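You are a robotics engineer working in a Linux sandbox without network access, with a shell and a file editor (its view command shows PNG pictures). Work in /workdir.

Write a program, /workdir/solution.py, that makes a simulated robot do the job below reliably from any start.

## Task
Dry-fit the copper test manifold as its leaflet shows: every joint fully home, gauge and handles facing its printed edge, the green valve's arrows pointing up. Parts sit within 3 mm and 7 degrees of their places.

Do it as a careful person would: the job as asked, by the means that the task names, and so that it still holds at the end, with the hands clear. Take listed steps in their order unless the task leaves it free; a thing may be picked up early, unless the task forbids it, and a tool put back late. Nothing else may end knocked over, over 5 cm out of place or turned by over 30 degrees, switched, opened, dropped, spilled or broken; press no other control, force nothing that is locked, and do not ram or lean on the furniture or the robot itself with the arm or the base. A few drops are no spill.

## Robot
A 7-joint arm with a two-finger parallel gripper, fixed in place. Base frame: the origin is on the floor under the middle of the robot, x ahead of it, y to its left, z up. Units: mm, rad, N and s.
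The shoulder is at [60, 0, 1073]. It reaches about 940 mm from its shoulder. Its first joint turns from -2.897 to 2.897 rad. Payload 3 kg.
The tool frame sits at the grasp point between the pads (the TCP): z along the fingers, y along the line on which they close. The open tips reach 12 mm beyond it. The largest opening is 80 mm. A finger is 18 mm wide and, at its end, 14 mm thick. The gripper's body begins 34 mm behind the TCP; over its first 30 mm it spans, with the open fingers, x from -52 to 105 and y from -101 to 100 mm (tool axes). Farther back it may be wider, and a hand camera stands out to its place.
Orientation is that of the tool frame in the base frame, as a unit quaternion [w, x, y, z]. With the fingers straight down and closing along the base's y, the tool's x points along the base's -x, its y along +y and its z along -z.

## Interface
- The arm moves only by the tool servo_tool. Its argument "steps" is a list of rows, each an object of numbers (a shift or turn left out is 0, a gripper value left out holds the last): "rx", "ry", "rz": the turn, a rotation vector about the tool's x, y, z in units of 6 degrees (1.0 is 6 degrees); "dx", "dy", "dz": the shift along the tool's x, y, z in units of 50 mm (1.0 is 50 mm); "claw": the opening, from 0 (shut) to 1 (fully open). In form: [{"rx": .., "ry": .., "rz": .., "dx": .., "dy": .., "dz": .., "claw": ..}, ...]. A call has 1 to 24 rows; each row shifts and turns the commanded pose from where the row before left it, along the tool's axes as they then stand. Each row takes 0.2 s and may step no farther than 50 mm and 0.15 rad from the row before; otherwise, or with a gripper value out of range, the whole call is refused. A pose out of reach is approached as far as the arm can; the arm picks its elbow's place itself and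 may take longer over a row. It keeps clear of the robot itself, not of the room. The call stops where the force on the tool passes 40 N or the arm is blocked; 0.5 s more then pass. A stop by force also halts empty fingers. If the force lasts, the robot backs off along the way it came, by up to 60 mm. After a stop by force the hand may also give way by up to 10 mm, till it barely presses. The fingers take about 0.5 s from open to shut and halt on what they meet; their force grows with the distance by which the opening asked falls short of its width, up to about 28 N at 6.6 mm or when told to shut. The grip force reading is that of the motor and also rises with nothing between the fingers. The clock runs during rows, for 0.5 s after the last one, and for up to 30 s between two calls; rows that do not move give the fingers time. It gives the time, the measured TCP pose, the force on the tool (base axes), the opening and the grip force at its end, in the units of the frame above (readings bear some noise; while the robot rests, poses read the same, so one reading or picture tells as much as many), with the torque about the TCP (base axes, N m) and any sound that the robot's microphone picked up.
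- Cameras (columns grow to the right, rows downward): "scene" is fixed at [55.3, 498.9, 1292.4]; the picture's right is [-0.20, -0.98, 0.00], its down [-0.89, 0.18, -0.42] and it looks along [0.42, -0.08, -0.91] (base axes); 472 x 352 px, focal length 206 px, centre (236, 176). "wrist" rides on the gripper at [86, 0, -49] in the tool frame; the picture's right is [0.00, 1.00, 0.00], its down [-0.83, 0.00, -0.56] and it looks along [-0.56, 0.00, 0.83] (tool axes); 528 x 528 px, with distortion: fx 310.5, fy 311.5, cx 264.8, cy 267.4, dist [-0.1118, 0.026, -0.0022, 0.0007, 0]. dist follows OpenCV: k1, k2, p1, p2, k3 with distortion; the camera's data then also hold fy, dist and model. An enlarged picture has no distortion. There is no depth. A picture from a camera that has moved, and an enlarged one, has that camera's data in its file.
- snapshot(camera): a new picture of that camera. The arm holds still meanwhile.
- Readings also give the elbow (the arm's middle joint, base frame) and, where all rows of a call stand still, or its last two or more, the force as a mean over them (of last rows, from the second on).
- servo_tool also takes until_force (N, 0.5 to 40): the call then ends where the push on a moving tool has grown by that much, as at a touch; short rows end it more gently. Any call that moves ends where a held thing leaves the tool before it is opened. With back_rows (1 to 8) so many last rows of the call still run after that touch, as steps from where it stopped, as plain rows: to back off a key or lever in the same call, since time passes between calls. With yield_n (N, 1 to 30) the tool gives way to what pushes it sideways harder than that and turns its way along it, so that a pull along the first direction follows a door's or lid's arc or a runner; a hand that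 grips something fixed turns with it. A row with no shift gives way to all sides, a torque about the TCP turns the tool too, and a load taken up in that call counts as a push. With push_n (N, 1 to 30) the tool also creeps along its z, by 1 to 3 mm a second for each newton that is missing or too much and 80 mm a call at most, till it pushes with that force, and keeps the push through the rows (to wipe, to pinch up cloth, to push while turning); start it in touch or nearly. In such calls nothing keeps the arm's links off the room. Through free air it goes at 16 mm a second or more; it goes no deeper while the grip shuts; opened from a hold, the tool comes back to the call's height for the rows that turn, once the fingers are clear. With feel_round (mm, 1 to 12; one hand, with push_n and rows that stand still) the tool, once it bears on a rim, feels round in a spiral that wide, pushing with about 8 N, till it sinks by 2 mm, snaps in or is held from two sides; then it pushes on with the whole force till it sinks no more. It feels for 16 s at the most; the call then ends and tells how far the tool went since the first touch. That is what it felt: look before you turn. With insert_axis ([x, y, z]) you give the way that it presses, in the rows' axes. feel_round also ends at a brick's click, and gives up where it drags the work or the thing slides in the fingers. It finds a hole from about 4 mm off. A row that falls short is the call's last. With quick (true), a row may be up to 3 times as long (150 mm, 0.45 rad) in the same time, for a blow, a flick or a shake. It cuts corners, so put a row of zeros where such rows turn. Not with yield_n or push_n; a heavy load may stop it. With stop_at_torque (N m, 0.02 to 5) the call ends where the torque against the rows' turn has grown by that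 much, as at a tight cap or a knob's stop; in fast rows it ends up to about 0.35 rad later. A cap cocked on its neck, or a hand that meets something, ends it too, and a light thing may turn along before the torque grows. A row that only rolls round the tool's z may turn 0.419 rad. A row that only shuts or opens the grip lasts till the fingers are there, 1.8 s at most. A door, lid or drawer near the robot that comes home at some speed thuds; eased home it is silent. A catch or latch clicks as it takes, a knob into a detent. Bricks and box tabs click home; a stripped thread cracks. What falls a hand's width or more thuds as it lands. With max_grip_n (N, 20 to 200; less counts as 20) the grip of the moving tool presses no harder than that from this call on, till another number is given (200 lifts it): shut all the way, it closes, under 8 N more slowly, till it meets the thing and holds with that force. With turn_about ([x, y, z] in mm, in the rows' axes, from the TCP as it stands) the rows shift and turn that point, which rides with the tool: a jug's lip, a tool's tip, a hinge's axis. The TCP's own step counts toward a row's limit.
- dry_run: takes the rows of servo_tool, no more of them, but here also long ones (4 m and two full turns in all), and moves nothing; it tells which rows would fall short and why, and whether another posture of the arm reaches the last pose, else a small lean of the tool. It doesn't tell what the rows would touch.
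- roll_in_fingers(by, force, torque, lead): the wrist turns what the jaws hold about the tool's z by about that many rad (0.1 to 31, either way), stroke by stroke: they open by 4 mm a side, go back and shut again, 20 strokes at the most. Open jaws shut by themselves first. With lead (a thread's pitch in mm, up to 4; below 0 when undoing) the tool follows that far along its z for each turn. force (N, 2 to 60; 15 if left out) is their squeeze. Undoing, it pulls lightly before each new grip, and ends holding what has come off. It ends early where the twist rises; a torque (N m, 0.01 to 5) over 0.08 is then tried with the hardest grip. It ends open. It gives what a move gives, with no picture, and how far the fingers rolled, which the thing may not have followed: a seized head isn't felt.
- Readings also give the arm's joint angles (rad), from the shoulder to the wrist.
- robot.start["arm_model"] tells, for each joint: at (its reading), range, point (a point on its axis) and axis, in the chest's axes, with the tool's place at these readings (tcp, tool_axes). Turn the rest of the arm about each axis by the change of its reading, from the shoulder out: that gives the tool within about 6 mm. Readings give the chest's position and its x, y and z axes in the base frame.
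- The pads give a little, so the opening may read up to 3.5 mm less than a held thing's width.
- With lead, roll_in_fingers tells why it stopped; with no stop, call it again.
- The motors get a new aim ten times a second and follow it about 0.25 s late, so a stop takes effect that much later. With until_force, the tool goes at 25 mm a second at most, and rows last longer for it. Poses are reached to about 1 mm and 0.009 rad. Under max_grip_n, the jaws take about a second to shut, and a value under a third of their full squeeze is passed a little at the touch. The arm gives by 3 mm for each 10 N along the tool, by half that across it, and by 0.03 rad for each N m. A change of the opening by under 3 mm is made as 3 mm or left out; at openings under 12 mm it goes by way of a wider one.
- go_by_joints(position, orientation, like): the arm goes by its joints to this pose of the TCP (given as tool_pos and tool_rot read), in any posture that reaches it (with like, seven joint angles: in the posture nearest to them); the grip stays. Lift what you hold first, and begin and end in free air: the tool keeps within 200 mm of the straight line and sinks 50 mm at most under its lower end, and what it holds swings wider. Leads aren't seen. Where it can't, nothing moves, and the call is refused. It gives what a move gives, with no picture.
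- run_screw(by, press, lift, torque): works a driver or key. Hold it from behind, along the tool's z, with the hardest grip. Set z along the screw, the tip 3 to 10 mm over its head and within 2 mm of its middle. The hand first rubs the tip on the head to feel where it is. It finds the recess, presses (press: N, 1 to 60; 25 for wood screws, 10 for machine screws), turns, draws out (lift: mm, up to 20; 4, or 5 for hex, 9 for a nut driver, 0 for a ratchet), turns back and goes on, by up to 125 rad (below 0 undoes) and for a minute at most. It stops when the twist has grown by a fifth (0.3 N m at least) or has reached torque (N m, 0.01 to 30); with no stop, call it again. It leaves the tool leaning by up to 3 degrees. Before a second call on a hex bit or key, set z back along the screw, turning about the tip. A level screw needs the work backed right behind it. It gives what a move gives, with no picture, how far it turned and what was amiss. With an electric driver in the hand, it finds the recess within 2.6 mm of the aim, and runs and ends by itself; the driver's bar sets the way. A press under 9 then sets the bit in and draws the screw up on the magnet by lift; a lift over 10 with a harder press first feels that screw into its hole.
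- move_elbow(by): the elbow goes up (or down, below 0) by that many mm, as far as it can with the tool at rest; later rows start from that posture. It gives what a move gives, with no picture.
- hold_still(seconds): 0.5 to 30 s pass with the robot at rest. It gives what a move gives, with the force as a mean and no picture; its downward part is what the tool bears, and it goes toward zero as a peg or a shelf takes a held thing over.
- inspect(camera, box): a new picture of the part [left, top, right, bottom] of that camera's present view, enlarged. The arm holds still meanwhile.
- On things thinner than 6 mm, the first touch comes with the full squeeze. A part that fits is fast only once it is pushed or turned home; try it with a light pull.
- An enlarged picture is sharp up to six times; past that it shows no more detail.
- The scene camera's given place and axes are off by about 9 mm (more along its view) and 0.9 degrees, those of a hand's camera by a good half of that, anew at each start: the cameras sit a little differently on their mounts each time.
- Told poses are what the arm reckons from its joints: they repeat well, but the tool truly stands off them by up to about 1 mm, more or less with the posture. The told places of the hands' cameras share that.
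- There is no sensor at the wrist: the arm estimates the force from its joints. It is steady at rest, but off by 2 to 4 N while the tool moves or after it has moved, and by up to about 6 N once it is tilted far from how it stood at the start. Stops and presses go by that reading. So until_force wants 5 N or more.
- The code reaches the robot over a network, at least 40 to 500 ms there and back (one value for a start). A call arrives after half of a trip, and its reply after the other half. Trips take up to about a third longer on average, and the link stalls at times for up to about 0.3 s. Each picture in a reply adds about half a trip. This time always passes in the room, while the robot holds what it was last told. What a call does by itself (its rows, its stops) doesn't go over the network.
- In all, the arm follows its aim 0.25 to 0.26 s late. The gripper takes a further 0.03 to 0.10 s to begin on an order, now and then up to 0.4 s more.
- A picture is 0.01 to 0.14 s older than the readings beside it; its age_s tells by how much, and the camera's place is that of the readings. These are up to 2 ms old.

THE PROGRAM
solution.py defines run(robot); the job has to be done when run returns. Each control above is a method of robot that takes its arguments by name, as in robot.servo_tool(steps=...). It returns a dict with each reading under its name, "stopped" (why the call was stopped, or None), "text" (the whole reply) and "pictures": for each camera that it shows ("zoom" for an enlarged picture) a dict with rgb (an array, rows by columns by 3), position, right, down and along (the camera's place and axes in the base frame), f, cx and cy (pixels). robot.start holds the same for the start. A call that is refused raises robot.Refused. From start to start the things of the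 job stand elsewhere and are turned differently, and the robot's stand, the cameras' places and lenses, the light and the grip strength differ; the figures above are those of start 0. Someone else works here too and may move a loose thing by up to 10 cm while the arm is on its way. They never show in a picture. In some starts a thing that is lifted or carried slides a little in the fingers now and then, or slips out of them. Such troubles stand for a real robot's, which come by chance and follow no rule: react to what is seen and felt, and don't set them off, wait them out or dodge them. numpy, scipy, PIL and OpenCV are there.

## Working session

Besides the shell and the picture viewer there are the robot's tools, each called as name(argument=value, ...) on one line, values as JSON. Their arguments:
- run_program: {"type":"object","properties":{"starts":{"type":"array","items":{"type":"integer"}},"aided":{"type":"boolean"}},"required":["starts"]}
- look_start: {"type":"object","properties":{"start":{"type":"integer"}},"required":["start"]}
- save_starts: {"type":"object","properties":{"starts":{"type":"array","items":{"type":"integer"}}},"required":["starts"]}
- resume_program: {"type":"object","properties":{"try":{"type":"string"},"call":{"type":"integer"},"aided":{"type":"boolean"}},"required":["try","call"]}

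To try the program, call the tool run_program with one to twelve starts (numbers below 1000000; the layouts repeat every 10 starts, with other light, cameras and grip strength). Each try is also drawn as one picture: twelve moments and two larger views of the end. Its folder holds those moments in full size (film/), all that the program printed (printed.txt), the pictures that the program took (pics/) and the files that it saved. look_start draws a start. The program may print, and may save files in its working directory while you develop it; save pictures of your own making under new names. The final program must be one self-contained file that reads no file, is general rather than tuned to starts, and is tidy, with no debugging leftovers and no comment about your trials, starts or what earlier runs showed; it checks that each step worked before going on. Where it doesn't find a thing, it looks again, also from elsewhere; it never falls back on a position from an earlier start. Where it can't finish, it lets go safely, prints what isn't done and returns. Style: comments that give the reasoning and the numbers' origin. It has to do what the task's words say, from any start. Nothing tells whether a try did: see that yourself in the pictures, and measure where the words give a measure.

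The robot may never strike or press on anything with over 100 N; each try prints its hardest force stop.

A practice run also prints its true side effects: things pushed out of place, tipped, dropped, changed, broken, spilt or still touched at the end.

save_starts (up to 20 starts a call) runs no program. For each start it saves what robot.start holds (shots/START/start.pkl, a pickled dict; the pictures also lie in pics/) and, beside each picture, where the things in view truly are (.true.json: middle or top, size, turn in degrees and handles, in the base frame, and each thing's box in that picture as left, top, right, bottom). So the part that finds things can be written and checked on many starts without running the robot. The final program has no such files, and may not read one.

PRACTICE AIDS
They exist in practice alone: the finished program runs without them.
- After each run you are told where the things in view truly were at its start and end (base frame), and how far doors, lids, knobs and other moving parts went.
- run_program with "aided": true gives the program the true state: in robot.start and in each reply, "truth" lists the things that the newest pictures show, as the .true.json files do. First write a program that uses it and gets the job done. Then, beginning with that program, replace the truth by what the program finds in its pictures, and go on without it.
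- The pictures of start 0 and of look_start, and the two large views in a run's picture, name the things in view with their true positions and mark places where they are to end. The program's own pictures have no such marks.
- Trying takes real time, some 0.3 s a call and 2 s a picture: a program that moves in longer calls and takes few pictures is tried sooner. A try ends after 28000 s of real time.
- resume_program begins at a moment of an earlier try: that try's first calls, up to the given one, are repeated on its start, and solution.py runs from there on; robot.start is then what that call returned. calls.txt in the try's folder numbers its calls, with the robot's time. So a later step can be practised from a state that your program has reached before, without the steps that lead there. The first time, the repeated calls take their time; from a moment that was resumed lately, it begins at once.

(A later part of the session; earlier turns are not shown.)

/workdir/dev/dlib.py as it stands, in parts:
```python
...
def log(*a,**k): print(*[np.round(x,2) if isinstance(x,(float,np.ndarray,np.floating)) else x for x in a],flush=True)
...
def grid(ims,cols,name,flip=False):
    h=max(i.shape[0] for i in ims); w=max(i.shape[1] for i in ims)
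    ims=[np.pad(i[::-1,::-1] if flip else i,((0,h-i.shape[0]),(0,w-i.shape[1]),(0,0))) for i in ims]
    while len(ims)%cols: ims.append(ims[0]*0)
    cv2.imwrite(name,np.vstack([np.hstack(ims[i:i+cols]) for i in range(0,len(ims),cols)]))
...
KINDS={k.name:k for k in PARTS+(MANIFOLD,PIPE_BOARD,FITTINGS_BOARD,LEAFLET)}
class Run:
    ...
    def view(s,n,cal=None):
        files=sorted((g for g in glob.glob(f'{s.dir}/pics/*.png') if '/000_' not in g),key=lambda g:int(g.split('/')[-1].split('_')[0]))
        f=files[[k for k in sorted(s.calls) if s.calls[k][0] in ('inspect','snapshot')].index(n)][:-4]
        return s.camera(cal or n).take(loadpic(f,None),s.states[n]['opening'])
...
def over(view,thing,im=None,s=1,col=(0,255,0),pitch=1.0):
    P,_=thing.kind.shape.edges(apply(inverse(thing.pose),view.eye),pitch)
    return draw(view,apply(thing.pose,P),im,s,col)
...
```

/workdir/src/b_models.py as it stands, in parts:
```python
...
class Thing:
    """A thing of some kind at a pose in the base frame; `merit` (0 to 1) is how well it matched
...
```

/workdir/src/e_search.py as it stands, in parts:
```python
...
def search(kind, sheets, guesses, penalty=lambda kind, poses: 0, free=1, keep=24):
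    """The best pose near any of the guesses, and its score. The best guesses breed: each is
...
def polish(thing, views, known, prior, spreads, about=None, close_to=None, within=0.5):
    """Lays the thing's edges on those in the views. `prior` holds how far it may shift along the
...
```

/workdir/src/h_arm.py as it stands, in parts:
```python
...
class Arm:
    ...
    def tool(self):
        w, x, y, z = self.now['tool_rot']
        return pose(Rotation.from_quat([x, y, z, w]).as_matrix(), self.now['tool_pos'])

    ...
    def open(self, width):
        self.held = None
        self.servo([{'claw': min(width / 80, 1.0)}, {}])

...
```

```bash
cd /workdir && cat src/g_plan.py
```

```text
# ----------------------------------------------------------------------------- planning

PALM_SHAPE = Shape(PALM)
PALM_POINTS = PALM_SHAPE.skin(11)
FINGER_POINTS = Shape(fingers(2)).skin(4.5)
PLAY = 13.0         # how much wider than a part the fingers open to go round it
LIFT = 46.0         # a part goes straight up and down by so much, out of a cup or onto a joint
CLOSE = 5.0         # a push begins so far from the part
STAND_OFF = 70.0    # from so far back along the fingers, the hand camera looks straight at a part


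def hand_points(opening):
    """Points on the fingers at one opening or several."""
    return FINGER_POINTS + np.multiply.outer(np.asarray(opening) / 2 - 1, np.sign(FINGER_POINTS[:, 1:2]) * Y)


def opening_for(width, skew):
    """How far the fingers (18 mm wide) open for a part that lies askew between them."""
    return np.minimum(width / np.cos(skew) + 18 * np.tan(abs(skew)) + PLAY, 80)


def skewed(T, skew):
    return pose(rot(Z * skew) @ T[..., :3, :3], T[..., :3, 3])


class Grips:
    """All ways to hold one kind of part: tool poses in its frame, with widths and costs."""

    def __init__(self, kind):
        columns = zip(*(self.on_site(kind, site) for site in kind.sites))
        self.poses, self.widths, self.costs = (np.concatenate(column) for column in columns)
        self.levers = kind.heft * np.cross(apply(inverse(self.poses), kind.balance[None])[:, 0], Y)

    @staticmethod
    def on_site(kind, site):
        length, axis = np.linalg.norm(site.b - site.a), unit(site.b - site.a)
        if site.across is None:
            closings = rot(np.outer(np.arange(1 if kind.spins else 16) * np.pi / 8, axis)) @ frame_along(axis)[:, 0]
        else:
            closings = [site.across, -site.across]
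        stops = site.a + np.outer(np.linspace(-3, length + 3, int(min(length, 60) / 4.5) + 3), axis)
        poses, costs = [], []
        for y in closings:
            for z in rot(np.outer(np.arange(32) * np.pi / 16, y)) @ frame_along(y)[:, 0]:
                # Only a part that may have to be turned over is ever held from below.
                if z[2] > 0.2 and kind is not CHECK:
                    continue
                # Stopping short of the middle lets the tips clear the bench beside a lying part.
                aside = z - (z @ axis) * axis
                for short in (0, 3, 5.6, 8.2) if np.linalg.norm(aside) > 0.5 else (0,):
                    poses.append(pose(np.column_stack([np.cross(y, z), y, z]), stops - short * unit(aside)))
                    costs.append(np.full(len(stops), site.cost + 0.04 * short))
        poses, costs = np.concatenate(poses), np.concatenate(costs)

        # The pads span x from -8.3 to 8.3 and z from -5.6 to 10.1; their outer millimetre doesn't count.
        spine = apply(inverse(poses), np.linspace(site.a, site.b, int(length) + 1))
        touch = ((np.abs(spine[..., 0]) < 7.4) & (np.abs(spine[..., 2] - 2.25) < 6.9)).sum(1)
        poses, costs = poses[touch >= 6], (costs + 1.2 * ramp(touch, 14, 0))[touch >= 6]

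        # Neither the closing fingers nor the palm may meet any other bit of the part.
        skin, free = kind.shape.skin(3), []
        for chunk in np.array_split(inverse(poses), len(poses) // 400 + 1):
            points = apply(chunk, skin)
            x, y, z = np.abs(points[..., 0]), np.abs(points[..., 1]), points[..., 2]
            outer = (site.width + PLAY) / 2 + np.where(z < -8, 29, 17)
            swept = (x < np.where(z < -8, 12.5, 10.5)) & (z < 13.5) & (y > site.width / 2 + 0.5) & (y < outer)
            swept[z < -28] |= PALM_SHAPE.gap(points[z < -28].T) < 4
            free.append(~swept.any(1))
        free = np.concatenate(free)
        return poses[free], np.full(free.sum(), float(site.width)), costs[free]


grips_of = lru_cache(None)(Grips)


def equivalents(kind, flips=True):
    """The turns that leave a part as it was."""
    spins = pose(rot(np.outer(np.arange(24 if kind.spins else 1) * np.pi / 12, Z)))
    return np.concatenate([spins @ flip for flip in kind.same[:2 if flips else 1]])


def alike(part):
    """All poses that a part may be said to have; if it spins, they include those that lie level."""
    roll = heading(part.pose[2]) if part.kind.spins else 0.0
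    return part.pose @ pose(rot(Z * roll)) @ equivalents(part.kind)


# The poses in which a move may find or leave a part, a fee for each, and how much the hand's lean
# counts there. A lying part may also be taken askew: the closing pads turn it square to themselves.
End = namedtuple('End', 'poses fees weight skew', defaults=[0.0])

# A way to take a part to a goal. `grip` is the tool's pose in the part's frame; `source` and
# `goal` are the part's poses as it's taken and as it's put.
Move = namedtuple('Move', 'part grip width skew source goal cost')


class Planner:
    """Chooses grips, viewpoints and ways that keep the arm clear of what the scene holds."""

    def __init__(self, chain):
        self.chain, self.bench = chain, -np.inf
        self.refused = []       # tool poses that the arm turned out not to reach
        self.pushes_made = 0

    def slack(self, poses, points, things):
        """The room (mm) to spare at each tool pose, for the palm and for these points on the
        fingers and their load. The palm's points are coarser and it swings more, so it needs more."""
        tips, palm = apply(poses, points), apply(poses, PALM_POINTS)
        return np.min([np.minimum(gap(tips, things) - 1, tips[..., 2] - self.bench).min(1),
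                       0.7 * (np.minimum(gap(palm, things, 30) - 3, palm[..., 2] - self.bench).min(1) - 4)], 0)

    def link_slack(self, postures, things):
        """The room to spare between the wrist and forearm, taken as balls of 62 mm, and the things
        or the robot's own column."""
        _, points, axes = self.chain.forward(postures)
        wrist, fore = points[:, 5], unit(points[:, 3] - points[:, 5])
        balls = np.stack([wrist, wrist + 65 * axes[:, 5], wrist - 65 * axes[:, 5], points[:, 6] - 120 * axes[:, 6]]
                         + [wrist + along * fore for along in (80, 160, 240)], 1)
        room = np.minimum(gap(balls, things, 80), balls[..., 2] - self.bench)
        column = np.clip(balls, self.chain.shoulder - 1e3 * Z, self.chain.shoulder + 80 * Z)
        return np.minimum(room.min(1) - 62, np.linalg.norm(balls - column, axis=2)[:, :4].min(1) - 215)

    def reach_costs(self, poses, things):
        """Little where the arm reaches a pose at ease, infinite where it can't."""
        postures, ease = (values[:, 0] for values in self.chain.postures(poses))
        fine = (ease > -0.25) & (self.link_slack(postures, things) > 6)
        for T in self.refused:
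            fine &= np.abs(poses - T)[:, :3].dot([150, 150, 150, 1]).max(1) > 50
        return np.where(fine, 6 * (0.5 - ease) ** 2, np.inf)

    def visit_costs(self, poses, openings, things):
        """The cost of bringing the open hand to each pose along its fingers, if it can also rise
        from there with a load and back out."""
        costs = np.zeros(len(poses))
        for back, up, weight in ((0, 0, 1.5), (1, 0, 0.5), (0, 1, 0), (1 / 3, 0, 0), (2 / 3, 0, 0), (0, 0.5, 0), (1, 1, 0)):
            live = np.flatnonzero(np.isfinite(costs))
            if len(live):
                moved = shifted(poses[live] @ pose(p=-back * STAND_OFF * Z), up * LIFT * Z)
                slack = self.slack(moved, hand_points(openings[live]), things)
                costs[live] += np.where(slack > 4.5 * back + up, weight * np.exp(-np.abs(slack) / 3.5), np.inf)
        live = np.flatnonzero(np.isfinite(costs))
        if len(live):
            both = np.concatenate([poses[live], poses[live] @ pose(p=-STAND_OFF * Z)])
            costs[live] += self.reach_costs(both, things).reshape(2, -1).max(0)
        return costs

    def lean_costs(self, grips, places, weight):
        """For each grip and place of the part, a cost for the hand's lean, and for the lever by
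        which the part's weight swivels it between the pads (the wheel valve creeps at 15 mm).
        It's infinite if the hand would lie flat, reach into the bench or be too far out."""
        up = np.einsum('pj,gjk->gpk', places[:, 2], grips.poses)
        room = self.chain.most_room(*(np.einsum('pij,gj->gpi', places[:, :3], grips.poses[..., k]) for k in (3, 2)))
        corners = np.vstack([box.corners for box in PALM[:4]])
        lowest = np.min([up[..., :3] @ corner for corner in corners], 0) - 4
        lowest = np.minimum(lowest, 12 * up[..., 2] - 9 * np.abs(up[..., 0])) + up[..., 3]
        lean = np.arccos(np.clip(-up[..., 2], -1, 1))
        moment = np.einsum('gpk,gk->gp', up[..., :3], grips.levers)
        costs = weight * ((lean / 0.8) ** 2 + (moment / 14) ** 2) + ramp(room, 0.5, 0) ** 2
        return np.where((lean < 1.65) & (lowest > self.bench) & (room > 0.08), costs, np.inf)

    def plan(self, part, things, goal=None, source=None, limit=9.0):
        """The cheapest Move that takes the part from where it is (or from another End) to the goal,
        or None; without a goal, the cheapest way to take hold of it. Each grip's costs at both
        ends begin as lower bounds. The most promising are worked out in full, till a finished
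        grip is near enough to the best bound; the longer that takes, the less it asks."""
        grips = grips_of(part.kind)
        ends = [source or End(alike(part), 0.0, 0.5)] + ([goal] if goal else [])
        costs = [self.lean_costs(grips, end.poses, end.weight) + end.fees for end in ends]
        if ends[0].skew:
            costs[0][grips.widths >= 50] = np.inf       # taken by its ends, it would jam instead
        known = [np.isinf(cost) for cost in costs]

        def totals(costs):
            return grips.costs + sum(cost.min(1) for cost in costs)

        for enough in np.arange(0.2, 6, 0.1):
            sure = [np.where(done, cost, np.inf) for cost, done in zip(costs, known)]
            best, least = totals(sure).argmin(), totals(sure).min()
            if least < min(totals(costs).min() + enough, limit):
                places = [end.poses[cost[best].argmin()] for end, cost in zip(ends, sure)]
                return Move(part, grips.poses[best], grips.widths[best], ends[0].skew, places[0], places[-1], least)
            if totals(costs).min() >= limit:
                return None
            for end, cost, done in zip(ends, costs, known):
                # What each grip would cost with each place, if its other end is at its best. A
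                # little chance spreads the work over different grips.
                hope = np.where(done, np.inf, cost + (totals(costs) - np.minimum(cost.min(1), 1e3))[:, None]).ravel()
                order = np.flatnonzero(hope < min(least, limit))
                order = order[np.argsort(hope[order] + enough * RANDOM.random(len(order)))[:120]]
                g, p = np.unravel_index(order, cost.shape)
                cost[g, p] += self.visit_costs(skewed(end.poses[p] @ grips.poses[g], end.skew),
                                               opening_for(grips.widths[g], end.skew), things + [part] if end.skew else things)
                done[g, p] = True
        return None

    def take(self, part, things, limit=9.0):
        """A good way to take hold of a part, askew if need be, or None."""
        best = None
        for skew in (0, 0.35, -0.35, 0.7, -0.7):
            source = End(alike(part), 3 * abs(skew), 0.5, skew)
            best = self.plan(part, things, source=source, limit=best.cost if best else limit) or best
            if best and best.cost < 4:
                break
        return best

    def place(self, held, opening, things, goals, fees):
        """The goal that is cheapest for a part already in the hand, or None."""
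        tools = goals @ inverse(held.pose)
        costs = fees + angle_between(tools[:, :3, 2], -Z) ** 2
        costs += self.visit_costs(tools, np.full(len(tools), opening), things)
        return goals[costs.argmin()] if np.isfinite(costs.min()) else None

    def plan_push(self, part, way, things):
        """The tool pose from which the shut fingertips, going along `way`, push the part through
        about its balance point; None if the hand or the part has no room for that."""
        ahead, middle, skin = unit(way), apply(part.pose, part.kind.balance), part.skin(3)
        # It may slide along an edge at a slight angle.
        lengths = np.arange(0, np.linalg.norm(way), 10)
        room = gap(skin + lengths[:, None, None] * ahead, things).min(1)
        if (room < min(room[0], 0) - 1.5 - lengths / 7).any():
            return None
        axes = np.array([ahead, np.cross(Z, ahead), Z])
        skin = (skin - middle) @ axes.T
        lane = skin[np.abs(skin[:, 1]) < 16]
        # The same poses are tried each time, so that answers for different things can be compared.
        dice = np.random.default_rng(self.pushes_made)
        leans, headings = dice.normal(0, 0.35, (1500, 3)) * (X + Y), np.outer(dice.uniform(-np.pi, np.pi, 1500), Z)
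        poses, costs = [], []
        for lean, R in zip(leans, rot(leans) @ rot(headings) @ downward(0)):
            tips = hand_points(0) @ (axes @ R).T
            rise = skin[:, 2].min() + dice.uniform(2.5, 0.4 * np.ptp(lane[:, 2])) - tips[:, 2].min()
            tips = tips[tips[:, 2] + rise < lane[:, 2].max() + 3]
            front, aside = tips[tips[:, 0] > tips[:, 0].max() - 3], dice.uniform(-11, 11)
            place = lane[:, 0].min() - CLOSE - front[:, 0].max(), aside - front[:, 1].mean(), rise
            poses.append(pose(R, middle + place @ axes))
            costs.append(lean @ lean + abs(aside) / 8 + 4 / (np.ptp(front[:, 1]) + 4))
        poses, costs = np.array(poses), np.array(costs)
        for share in np.linspace(0, 1, len(lengths) // 3 + 2):
            live = np.flatnonzero(np.isfinite(costs))
            visits = self.visit_costs(shifted(poses[live], share * way), np.zeros(len(live)), things if share else things + [part])
            costs[live] += visits / 3
        return poses[costs.argmin()] if np.isfinite(costs.min()) else None

    def viewpoints(self, camera, target, distances, pitches, things, lowest=0.0):
        """Tool poses from which the camera looks at the target, the directions of those looks,
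        and their costs."""
        radial = heading(target - self.chain.shoulder)
        tilt = np.arcsin(camera.in_tool[2, 2])      # how far it looks down when the fingers do
        poses, costs = [], []
        for turn in np.arange(12) * np.pi / 6:
            for pitch in np.radians(pitches):
                R = downward(radial + turn, tilt - pitch)
                for k, distance in enumerate(distances):
                    eye = target - distance * R @ camera.in_tool[:3, 2]
                    poses.append(pose(R, eye - R @ camera.in_tool[:3, 3]))
                    costs.append(0.4 * k)
        poses, costs = np.array(poses), np.array(costs)
        fine = (self.slack(poses, hand_points(80), things) > 18) & (poses[:, 2, 3] > lowest)
        poses, costs = poses[fine], costs[fine]
        if len(poses):
            costs = costs + self.reach_costs(poses, things)
        poses, costs = poses[np.isfinite(costs)], costs[np.isfinite(costs)]
        return poses, poses[:, :3, :3] @ camera.in_tool[:3, 2], costs

    def climb(self, T, height, points, things):
        """Clear legs from a pose up to a height, or None. A hand that leans in under something
        has to back out first."""
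        need, back = min(self.slack(T[None], points, things)[0] - 2, 0), -STAND_OFF * T[:3, 2]
        for way in (0 * back, back, back * (X + Y), 2 * back):
            legs = [line(T, shifted(T, way)), line(shifted(T, way), self.raised(shifted(T, way), height))]
            if all(self.slack(leg, points, things).min() > need for leg in legs):
                return legs

    def passable(self, path, points, things, margin):
        """Whether a path leaves the margin to spare; at its ends there may be less, if that soon grows."""
        slack, steps = self.slack(path, points, things), np.arange(len(path))
        need = np.minimum(max(slack[0], 4) - 1.5 + steps, max(slack[-1], 4) - 1.5 + steps[::-1])
        return (slack > np.minimum(need, margin)).all()

    def ways(self, start, goal, points, things, ceiling):
        """Ways from start to goal that are clear for the hand and its load, the lowest first: up,
        across and down, each leg as a list of poses. Tight ways come last."""
        direct = self.chain.arc(start, goal)
        for margin in (12, 6):
            if len(direct) < 3 or self.passable(direct, points, things, margin):
                yield [direct]
            for height in np.arange(min(start[2, 3], goal[2, 3], ceiling - 30) + 25, ceiling + 25, 28):
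                up, down = (self.climb(T, height, points, things) for T in (start, goal))
                if up and down:
                    across = self.chain.arc(up[-1][-1], down[-1][-1])
                    if self.passable(across, points, things, margin):
                        yield up + [across] + backward(down)

    def routes(self, posture, start, goal, onward, points, things, ceiling):
        """Of the lowest few ways, those that the arm can follow from a posture, and on to the pose
        `onward`; each with the posture in which it ends."""
        for _, legs in zip(range(6), self.ways(start, goal, points, things, ceiling)):
            postures = self.chain.follow(posture, np.concatenate(legs + [line(goal, onward)]))
            if postures is not None:
                room, slack = self.chain.room(postures), self.link_slack(postures, things)
                if room.min() > min(0.05, room[0] - 0.01) and slack.min() > min(0, slack[0] - 3):
                    yield legs, postures[-1]

    def raised(self, T, height):
        """The pose lifted to a height; at the edge of the arm's reach it's also drawn inward."""
        out = (T[:3, 3] - self.chain.shoulder) * [1, 1, 0]
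        lift = max(height - T[2, 3], 0)
        inward = np.clip(np.linalg.norm(out) - 700, 0, 0.6 * max(lift - 80, 0))
        return shifted(T, lift * Z - inward * unit(out))

    def wriggle(self, posture, T, points, things):
        """A pose close by that is higher and leaves more room to the hand and the joints, or None."""
        steps = RANDOM.uniform(-1, 1, (400, 6)) * (np.arange(400) > 0)[:, None]     # the first stays put
        poses = pose(rot(0.07 * steps[:, 3:]) @ T[:3, :3], T[:3, 3] + 9 * steps[:, :3])
        postures, left = self.chain.solve(np.tile(posture, (400, 1)), poses, 4)
        slack = np.minimum(self.slack(poses, points, things), self.link_slack(postures, things))
        gains = poses[:, 2, 3] + 2 * np.minimum(slack, 15) + 300 * np.minimum(self.chain.room(postures), 0.4)
        best = np.argmax(np.where((left < 1) & (slack > min(slack[0] - 0.3, 1)), gains, -np.inf))
        return poses[best] if best else None

    def way_up(self, posture, T, points, things, ceiling):
        """A route from a pose to one high over the bench, and its last posture, or None. It ends
        upright if it can; a hand that still leans hangs lower, so it goes higher."""
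        azimuth, radius, _, u, v, roll = self.chain.polar(T)
        easy = np.clip(roll, 0.6 - self.chain.high[6], -0.6 - self.chain.low[6])
        for keep, farthest, turn in ((0, 640, easy), (0.5, 560, roll), (1, 480, roll), (0, 520, easy / 2), (1.4, 480, roll)):
            height = ceiling + 80 * min(keep * np.hypot(u, v), 1)
            top = self.chain.cartesian(np.array([[azimuth, np.clip(radius, 420, farthest), height, keep * u, keep * v, turn]]))[0]
            for route in self.routes(posture, T, top, top, points, things, ceiling):
                return route
```

```bash
cd /workdir/dev && export OMP_NUM_THREADS=1 OPENBLAS_NUM_THREADS=1 && cat > g10.py <<'E'
import re,glob,numpy as np
t=[];odd=[]
for f in sorted(glob.glob('/workdir/runs/0[123]*/log.txt')):
    name=f.split('/')[3]
    if int(name[:3])<14 or int(name[:3]) in (16,17,18,19,20,25,29,30,31): continue
    L=open(f).read().split('\n'); slot=''
    for i,l in enumerate(L):
        if '=====' in l: slot=l.split('=====')[1][5:26]
        m=re.match(r'\[(\d+) \d+s\] touch (\S+)',l)
        if m:
            p=float(m[2]); t.append(p)
            if p>1.5 or p<-1.8:
                nxt=[re.sub(r'^\[.*?\] ','',x)[:30] for x in L[i+1:i+3] if re.search(r'\] (round|push)',x)]
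                v=next((x for x in L[i+1:i+12] if 'verify' in x or 'touch' in x),'')
                print(name,m[1],slot,p,nxt,'->',re.sub(r'.*socket \S+( and 4)?','',v)[:24] if 'verify' in v else 'again')
print(len(t),np.percentile([x for x in t if x<3],[0,1,5,50,95,99]))
E
python g10.py; cat > g3.py <<'E'
exec(open('dlib.py').read())
ims=[]
for name,n in (('034_start103',467),('034_start103',480)):
    r=Run(name); v=r.view(n); k=KINDS[r.states[n]['held'][0]]
    a=polish(Thing(k,v.tool@r.states[467]['held'][1]),[v],[],[1.2, 0.6, 1.5, 0.015, 0.025, 0.03], (2, 1, 0.5), v.tool, within=1)
    b=Thing(k,v.tool@r.states[n+1]['held'][1])
    im=over(v,a,pitch=1.5); im=over(v,b,im,col=(255,0,255),pitch=1.5); ims.append(im)
grid(ims,2,'/workdir/view/a.png',True)
E
python g3.py
```

```text
014_start24 82 short riser over sock 17.3 ['round 0.50 [ 0.16 -0.09] stopp'] ->  [0.06 1.96 1.26] [-0.4 
014_start24 111 short riser over sock 17.86 ['round 2.06 [ 0.73 -0.23] stopp', 'push 1.96 (0.40 -0.70 1.90) [ '] ->  [0.29 1.86 1.28] [-0.67
014_start24 144 medium riser over soc 17.03 ['round 0.73 [0.98 1.58] stopped'] ->  [0.25 1.73 1.46] [-0.12
014_start24 237 ball cock over socket 1.82 ['push 1.72 (-0.40 -1.80 2.00) ['] ->  [0.33 1.54 1.23] [-0.47
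014_start24 263 ball cock over socket 1.72 ['push -0.98 (-0.60 -1.90 12.20)'] ->  [-0.15  1.87  1.3 ] [-0
014_start24 309 wheel valve over sock 2.0 ['push -0.20 (-0.80 -2.10 12.10)'] ->  [0.1  0.23 1.03] [ 0.35
014_start24 337 check valve over sock 1.91 ['push 1.91 (0.70 -2.60 -0.20) ['] ->  [-0.01  1.6   1.1 ] [-0
014_start24 525 gauge over socket 1 1 1.68 ['push 0.87 (1.30 -4.00 12.30) ['] ->  [-0.67 -0.24  0.71] [-0
014_start24 553 return bend over sock 2.1 ['push 1.40 (2.50 -1.80 14.30) ['] ->  [0.2  1.88 1.17] [-0.13
014_start25 388 short riser over sock -2.65 [] ->  [ -2.54   1.7  -26.32] 
014_start27 562 silencer over socket  22.15 ['round 21.95 [-0.32 -3.92] None'] -> again
014_start27 570 silencer over socket  20.19 ['round 13.39 [-4.29  0.12] stop', 'push 12.30 (-0.60 1.80 3.50) ['] -> again
014_start27 577 silencer over socket  16.97 ['round 10.24 [-0.74  1.68] stop', 'push -0.15 (-1.10 0.80 15.50) '] ->  [-1.21 -0.85 -0.03] [-1
014_start36 344 wheel valve over sock 17.06 ['round -3.14 [ 4.06 -4.03] None'] ->  [-0.21 -0.95  0.19] [-0
015_start25 161 short riser over sock 15.98 ['round -0.22 [0.72 0.73] stoppe'] ->  [-0.35 -0.29 -0.3 ] [-0
015_start51 78 short riser over sock 13.87 ['round -2.14 [0.44 0.01] stoppe'] ->  [ 2.14 -0.29  0.12] [-0
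015_start51 107 short riser over sock 16.42 ['round 0.52 [ 0.3  -1.25] stopp'] ->  [ 3.97 -0.16  0.6 ] [-2
015_start51 190 medium riser over soc 16.51 ['round 0.55 [ 1.14 -0.68] stopp'] ->  [2.01 0.95 0.06] [-0.32
015_start53 109 short riser over sock 6.39 ['push -0.11 (1.40 -0.40 9.10) ['] ->  [-0.42  0.43 -0.39] [0.
015_start54 135 short riser over sock 17.54 ['round 0.04 [-0.99  1.44] stopp'] ->  [ 0.39 -1.2  -0.37] [-0
015_start54 491 short riser over sock 4.0 ['push -0.60 (-1.90 0.70 12.70) '] ->  [-0.54 -1.5  -0.18] [ 0
015_start56 162 medium riser over soc 13.72 ['round -1.97 [ 1.04 -0.13] stop'] ->  [ 0.37  0.08 -0.21] [-0
015_start57 60 short riser over sock 15.64 ['round -0.05 [0.27 0.1 ] stoppe'] ->  [ 0.48  0.34 -0.25] [-0
021_start60 139 short riser over sock 15.08 ['round -0.73 [0.35 0.62] stoppe'] ->  [-2.71 -0.35 -0.51] [1.
021_start60 170 medium riser over soc 15.28 ['round -1.21 [0.38 1.14] stoppe'] ->  [-2.11 -0.34 -0.17] [0.
021_start61 106 short riser over sock 16.0 ['round -0.70 [-1.18 -0.02] stop'] ->  [ 0.36  0.28 -0.35] [-0
021_start61 196 medium riser over soc 16.63 ['round -0.11 [-0.56  0.05] stop'] ->  [ 1.69  0.38 -0.19] [-0
021_start62 105 short riser over sock 16.31 ['round 0.00 [-0.41 -0.23] stopp'] ->  [1.99 0.86 0.72] [-1.08
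021_start62 247 medium riser over soc 17.0 ['round 0.34 [-1.53 -0.04] stopp'] ->  [1.76 0.05 0.39] [-0.31
021_start63 111 short riser over sock 15.52 ['round -3.47 [-0.07  2.14] None'] -> again
021_start63 119 short riser over sock 16.72 ['round 0.23 [-0.04  0.16] stopp'] ->  [ 1.18 -0.28 -0.23] [-0
021_start63 211 medium riser over soc 4.92 ['push 0.44 (-2.30 1.00 14.80) ['] ->  [0.87 0.09 0.02] [-0.11
021_start63 273 ball cock over socket 18.52 ['round 0.12 [0.25 0.05] stopped'] ->  [ 0.87  0.02 -0.14] [-0
021_start68 67 short riser over sock 16.85 ['round 0.34 [ 0.26 -0.79] stopp'] ->  [1.72 0.97 0.4 ] [-0.73
021_start68 126 medium riser over soc 16.31 ['round 0.12 [ 1.17 -1.29] None'] ->  [1.65 1.11 0.47] [-0.55
021_start68 397 short riser over sock 7.99 ['push 0.19 (0.20 -0.10 12.20) ['] ->  [0.7  0.07 0.12] [-1.03
024_start64 173 medium riser over soc 4.16 ['push 0.27 (0.10 0.40 15.50) [0'] ->  [0.05 0.12 0.04] [-0.09
024_start65 195 medium riser over soc 2.25 ['push 0.46 (-0.90 3.10 11.90) ['] ->  [-0.08  0.22  0.15] [-0
024_start67 123 short riser over sock 15.72 ['round -1.16 [-0.89  0.51] None'] ->  [0.7  0.1  0.07] [-0.6 
024_start67 182 medium riser over soc 15.32 ['round -0.98 [-0.43 -0.18] stop'] ->  [ 0.3  -0.05  0.11] [-0
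024_start67 211 long riser over socke 18.42 ['round 4.48 [-0.64  0.61] stopp', 'push 4.16 (-0.40 0.50 0.70) [-'] ->  [ 0.52 -0.14 -0.01] [-0
024_start67 591 wheel valve over sock 10.76 ['push 1.06 (-2.90 -2.30 1.40) ['] ->  [-0.15 -0.59  0.25] [ 0
024_start69 493 silencer over socket  12.11 ['round 0.21 [ 1.11 -0.08] stopp'] ->  [ 0.64 -0.91 -0.94] [-0
024_start72 191 medium riser over soc 16.24 ['round 0.15 [0.33 0.53] stopped'] ->  [-1.67 -0.72  0.07] [1.
024_start72 366 short riser over sock 7.34 ['push -0.56 (1.20 -0.30 13.90) '] ->  [-0.85 -1.03  0.02] [-0
028_start73 200 medium riser over soc 16.65 ['round -0.95 [-0.96 -0.26] stop'] ->  [ 0.71 -0.35 -0.06] [0.
028_start73 261 ball cock over socket 18.38 ['round 0.68 [-2.35  0.99] stopp'] ->  [ 0.54 -0.14  0.01] [-0
028_start73 512 short riser over sock -1.92 [] ->  [ 0.5  -0.24 -0.12] [-0
028_start77 198 long riser over socke 2.27 ['push 0.38 (-1.50 -0.10 12.10) '] ->  [ 1.39  0.69 -0.01] [0.
028_start77 431 hose tail over socket 1.62 ['push 1.33 (-3.10 -1.00 16.50) '] ->  [ 5.45 -3.18  0.56] [-4
028_start78 159 medium riser over soc 14.89 ['round -1.50 [ 0.17 -0.54] stop'] ->  [-0.36 -0.08 -0.55] [0.
028_start78 483 silencer over socket  -1.85 [] ->  [-1.27 -1.85 -0.6 ] [-0
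028_start80 192 medium riser over soc 2.94 ['push 0.24 (-1.20 2.10 1.30) [-'] ->  [2.7  0.3  0.25] [-0.47
028_start80 246 ball cock over socket 15.85 ['round 0.05 [-0.31 -0.81] stopp'] ->  [ 1.93 -0.17 -0.05] [-0
028_start80 390 short riser over sock 3.32 ['push -0.78 (-3.00 0.10 11.10) '] ->  [ 0.71  0.1  -0.08] [-0
028_start81 76 short riser over sock 14.96 ['round -0.95 [-0.6   0.62] stop'] ->  [ 1.19 -0.14 -0.52] [-1
028_start81 182 medium riser over soc 7.29 ['push -0.19 (-3.30 0.50 14.40) '] ->  [-1.45 -1.14 -0.21] [0.
028_start81 211 long riser over socke 2.5 ['push -0.08 (-1.00 2.30 10.50) '] ->  [-0.1   0.16 -0.44] [-0
028_start82 112 short riser over sock 15.58 ['round -0.52 [-0.82 -0.08] stop'] ->  [ 0.97  0.61 -0.24] [-0
028_start82 139 short riser over sock 3.2 ['push -1.70 (-1.00 -0.80 9.70) '] ->  [ 1.99 -0.75 -0.29] [-1
032_start94 65 short riser over sock 16.01 ['round 0.22 [-0.22  0.52] stopp'] ->  [ 0.43 -0.94 -0.24] [-0
032_start94 208 long riser over socke -2.13 [] ->  [ 0.22 -0.26  0.26] [ 0
032_start94 500 silencer over socket  22.03 ['round 1.74 [-1.67 -0.18] stopp', 'push -0.14 (-0.80 0.80 16.00) '] ->  [-0.1  -1.42 -0.09] [-0
032_start94 536 gauge over socket 1 9 18.96 ['round 18.36 [ 1.43 -4.39] None'] -> again
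032_start94 544 gauge over socket 1 9 18.88 ['round 18.28 [5.15 1.9 ] None'] -> again
032_start94 552 gauge over socket 1 9 18.97 ['round 18.57 [ 1.17 -3.47] None'] ->  [-0.12 -1.32  0.01] [-0
033_start94 20 gauge over socket 1 1 18.69 ['round 18.60 [ 0.89 -3.63] None'] -> again
034_start101 156 medium riser over soc 15.95 ['round -0.86 [-0.49 -0.85] stop'] ->  [ 0.53 -1.04 -0.79] [-0
034_start101 189 medium riser over soc 5.39 ['push -0.51 (-1.60 0.20 10.00) '] ->  [ 0.14 -0.46 -0.92] [-0
034_start103 108 short riser over sock 17.29 ['round 12.19 [5.04 3.59] None', 'push 8.19 (-0.90 -0.50 2.10) ['] ->  [ 0.07 -0.29 11.36] [-2
034_start103 224 medium riser over soc 7.85 ['push 0.33 (2.10 3.40 13.50) [1'] ->  [ 0.34  0.32 -0.56] [-0
034_start103 253 long riser over socke 3.86 ['push 0.18 (-0.20 0.00 12.10) ['] ->  [ 0.07  0.45 -0.39] [-0
034_start103 284 ball cock over socket 10.2 ['push -0.30 (-4.90 -0.60 10.70)'] ->  [-0.08 -0.36 -0.14] [-0
034_start103 472 hose tail over socket -2.81 [] -> again
034_start103 477 hose tail over socket 14.9 ['round -4.01 [ 4.8  -1.71] stop'] -> again
034_start103 485 hose tail over socket 10.35 ['push 7.60 (1.90 -2.20 1.30) [ '] ->  [ -1.21  -3.35 -28.16] 
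034_start105 108 short riser over sock 15.51 ['round -0.39 [0.84 1.44] None'] ->  [ 0.04  0.75 -0.09] [-0
034_start105 188 medium riser over soc 3.68 ['push 0.47 (-3.50 2.10 13.50) ['] ->  [-0.18  0.41 -0.3 ] [-0
034_start105 360 short riser over sock 4.12 ['push -0.98 (-1.40 1.90 12.60) '] ->  [ 0.19 -0.05 -0.18] [-0
034_start106 159 medium riser over soc 6.84 ['push 0.55 (-3.20 3.20 14.80) ['] ->  [ 0.14 -0.04 -0.27] [-0
034_start106 390 hose tail over socket 2.19 ['push 2.00 (0.50 0.40 4.10) [0.'] ->  [-2.71 -2.85 -0.09] [ 4
034_start109 114 short riser over sock 17.14 ['round 0.54 [-0.48 -0.85] stopp'] ->  [ 1.03 -0.39  0.19] [-0
034_start109 145 short riser over sock 16.98 ['round 0.07 [-0.75 -0.25] stopp'] ->  [ 0.78 -0.28 -0.02] [-0
545 [-2.81   -1.7798 -0.991  -0.08    1.031   2.1198]
```

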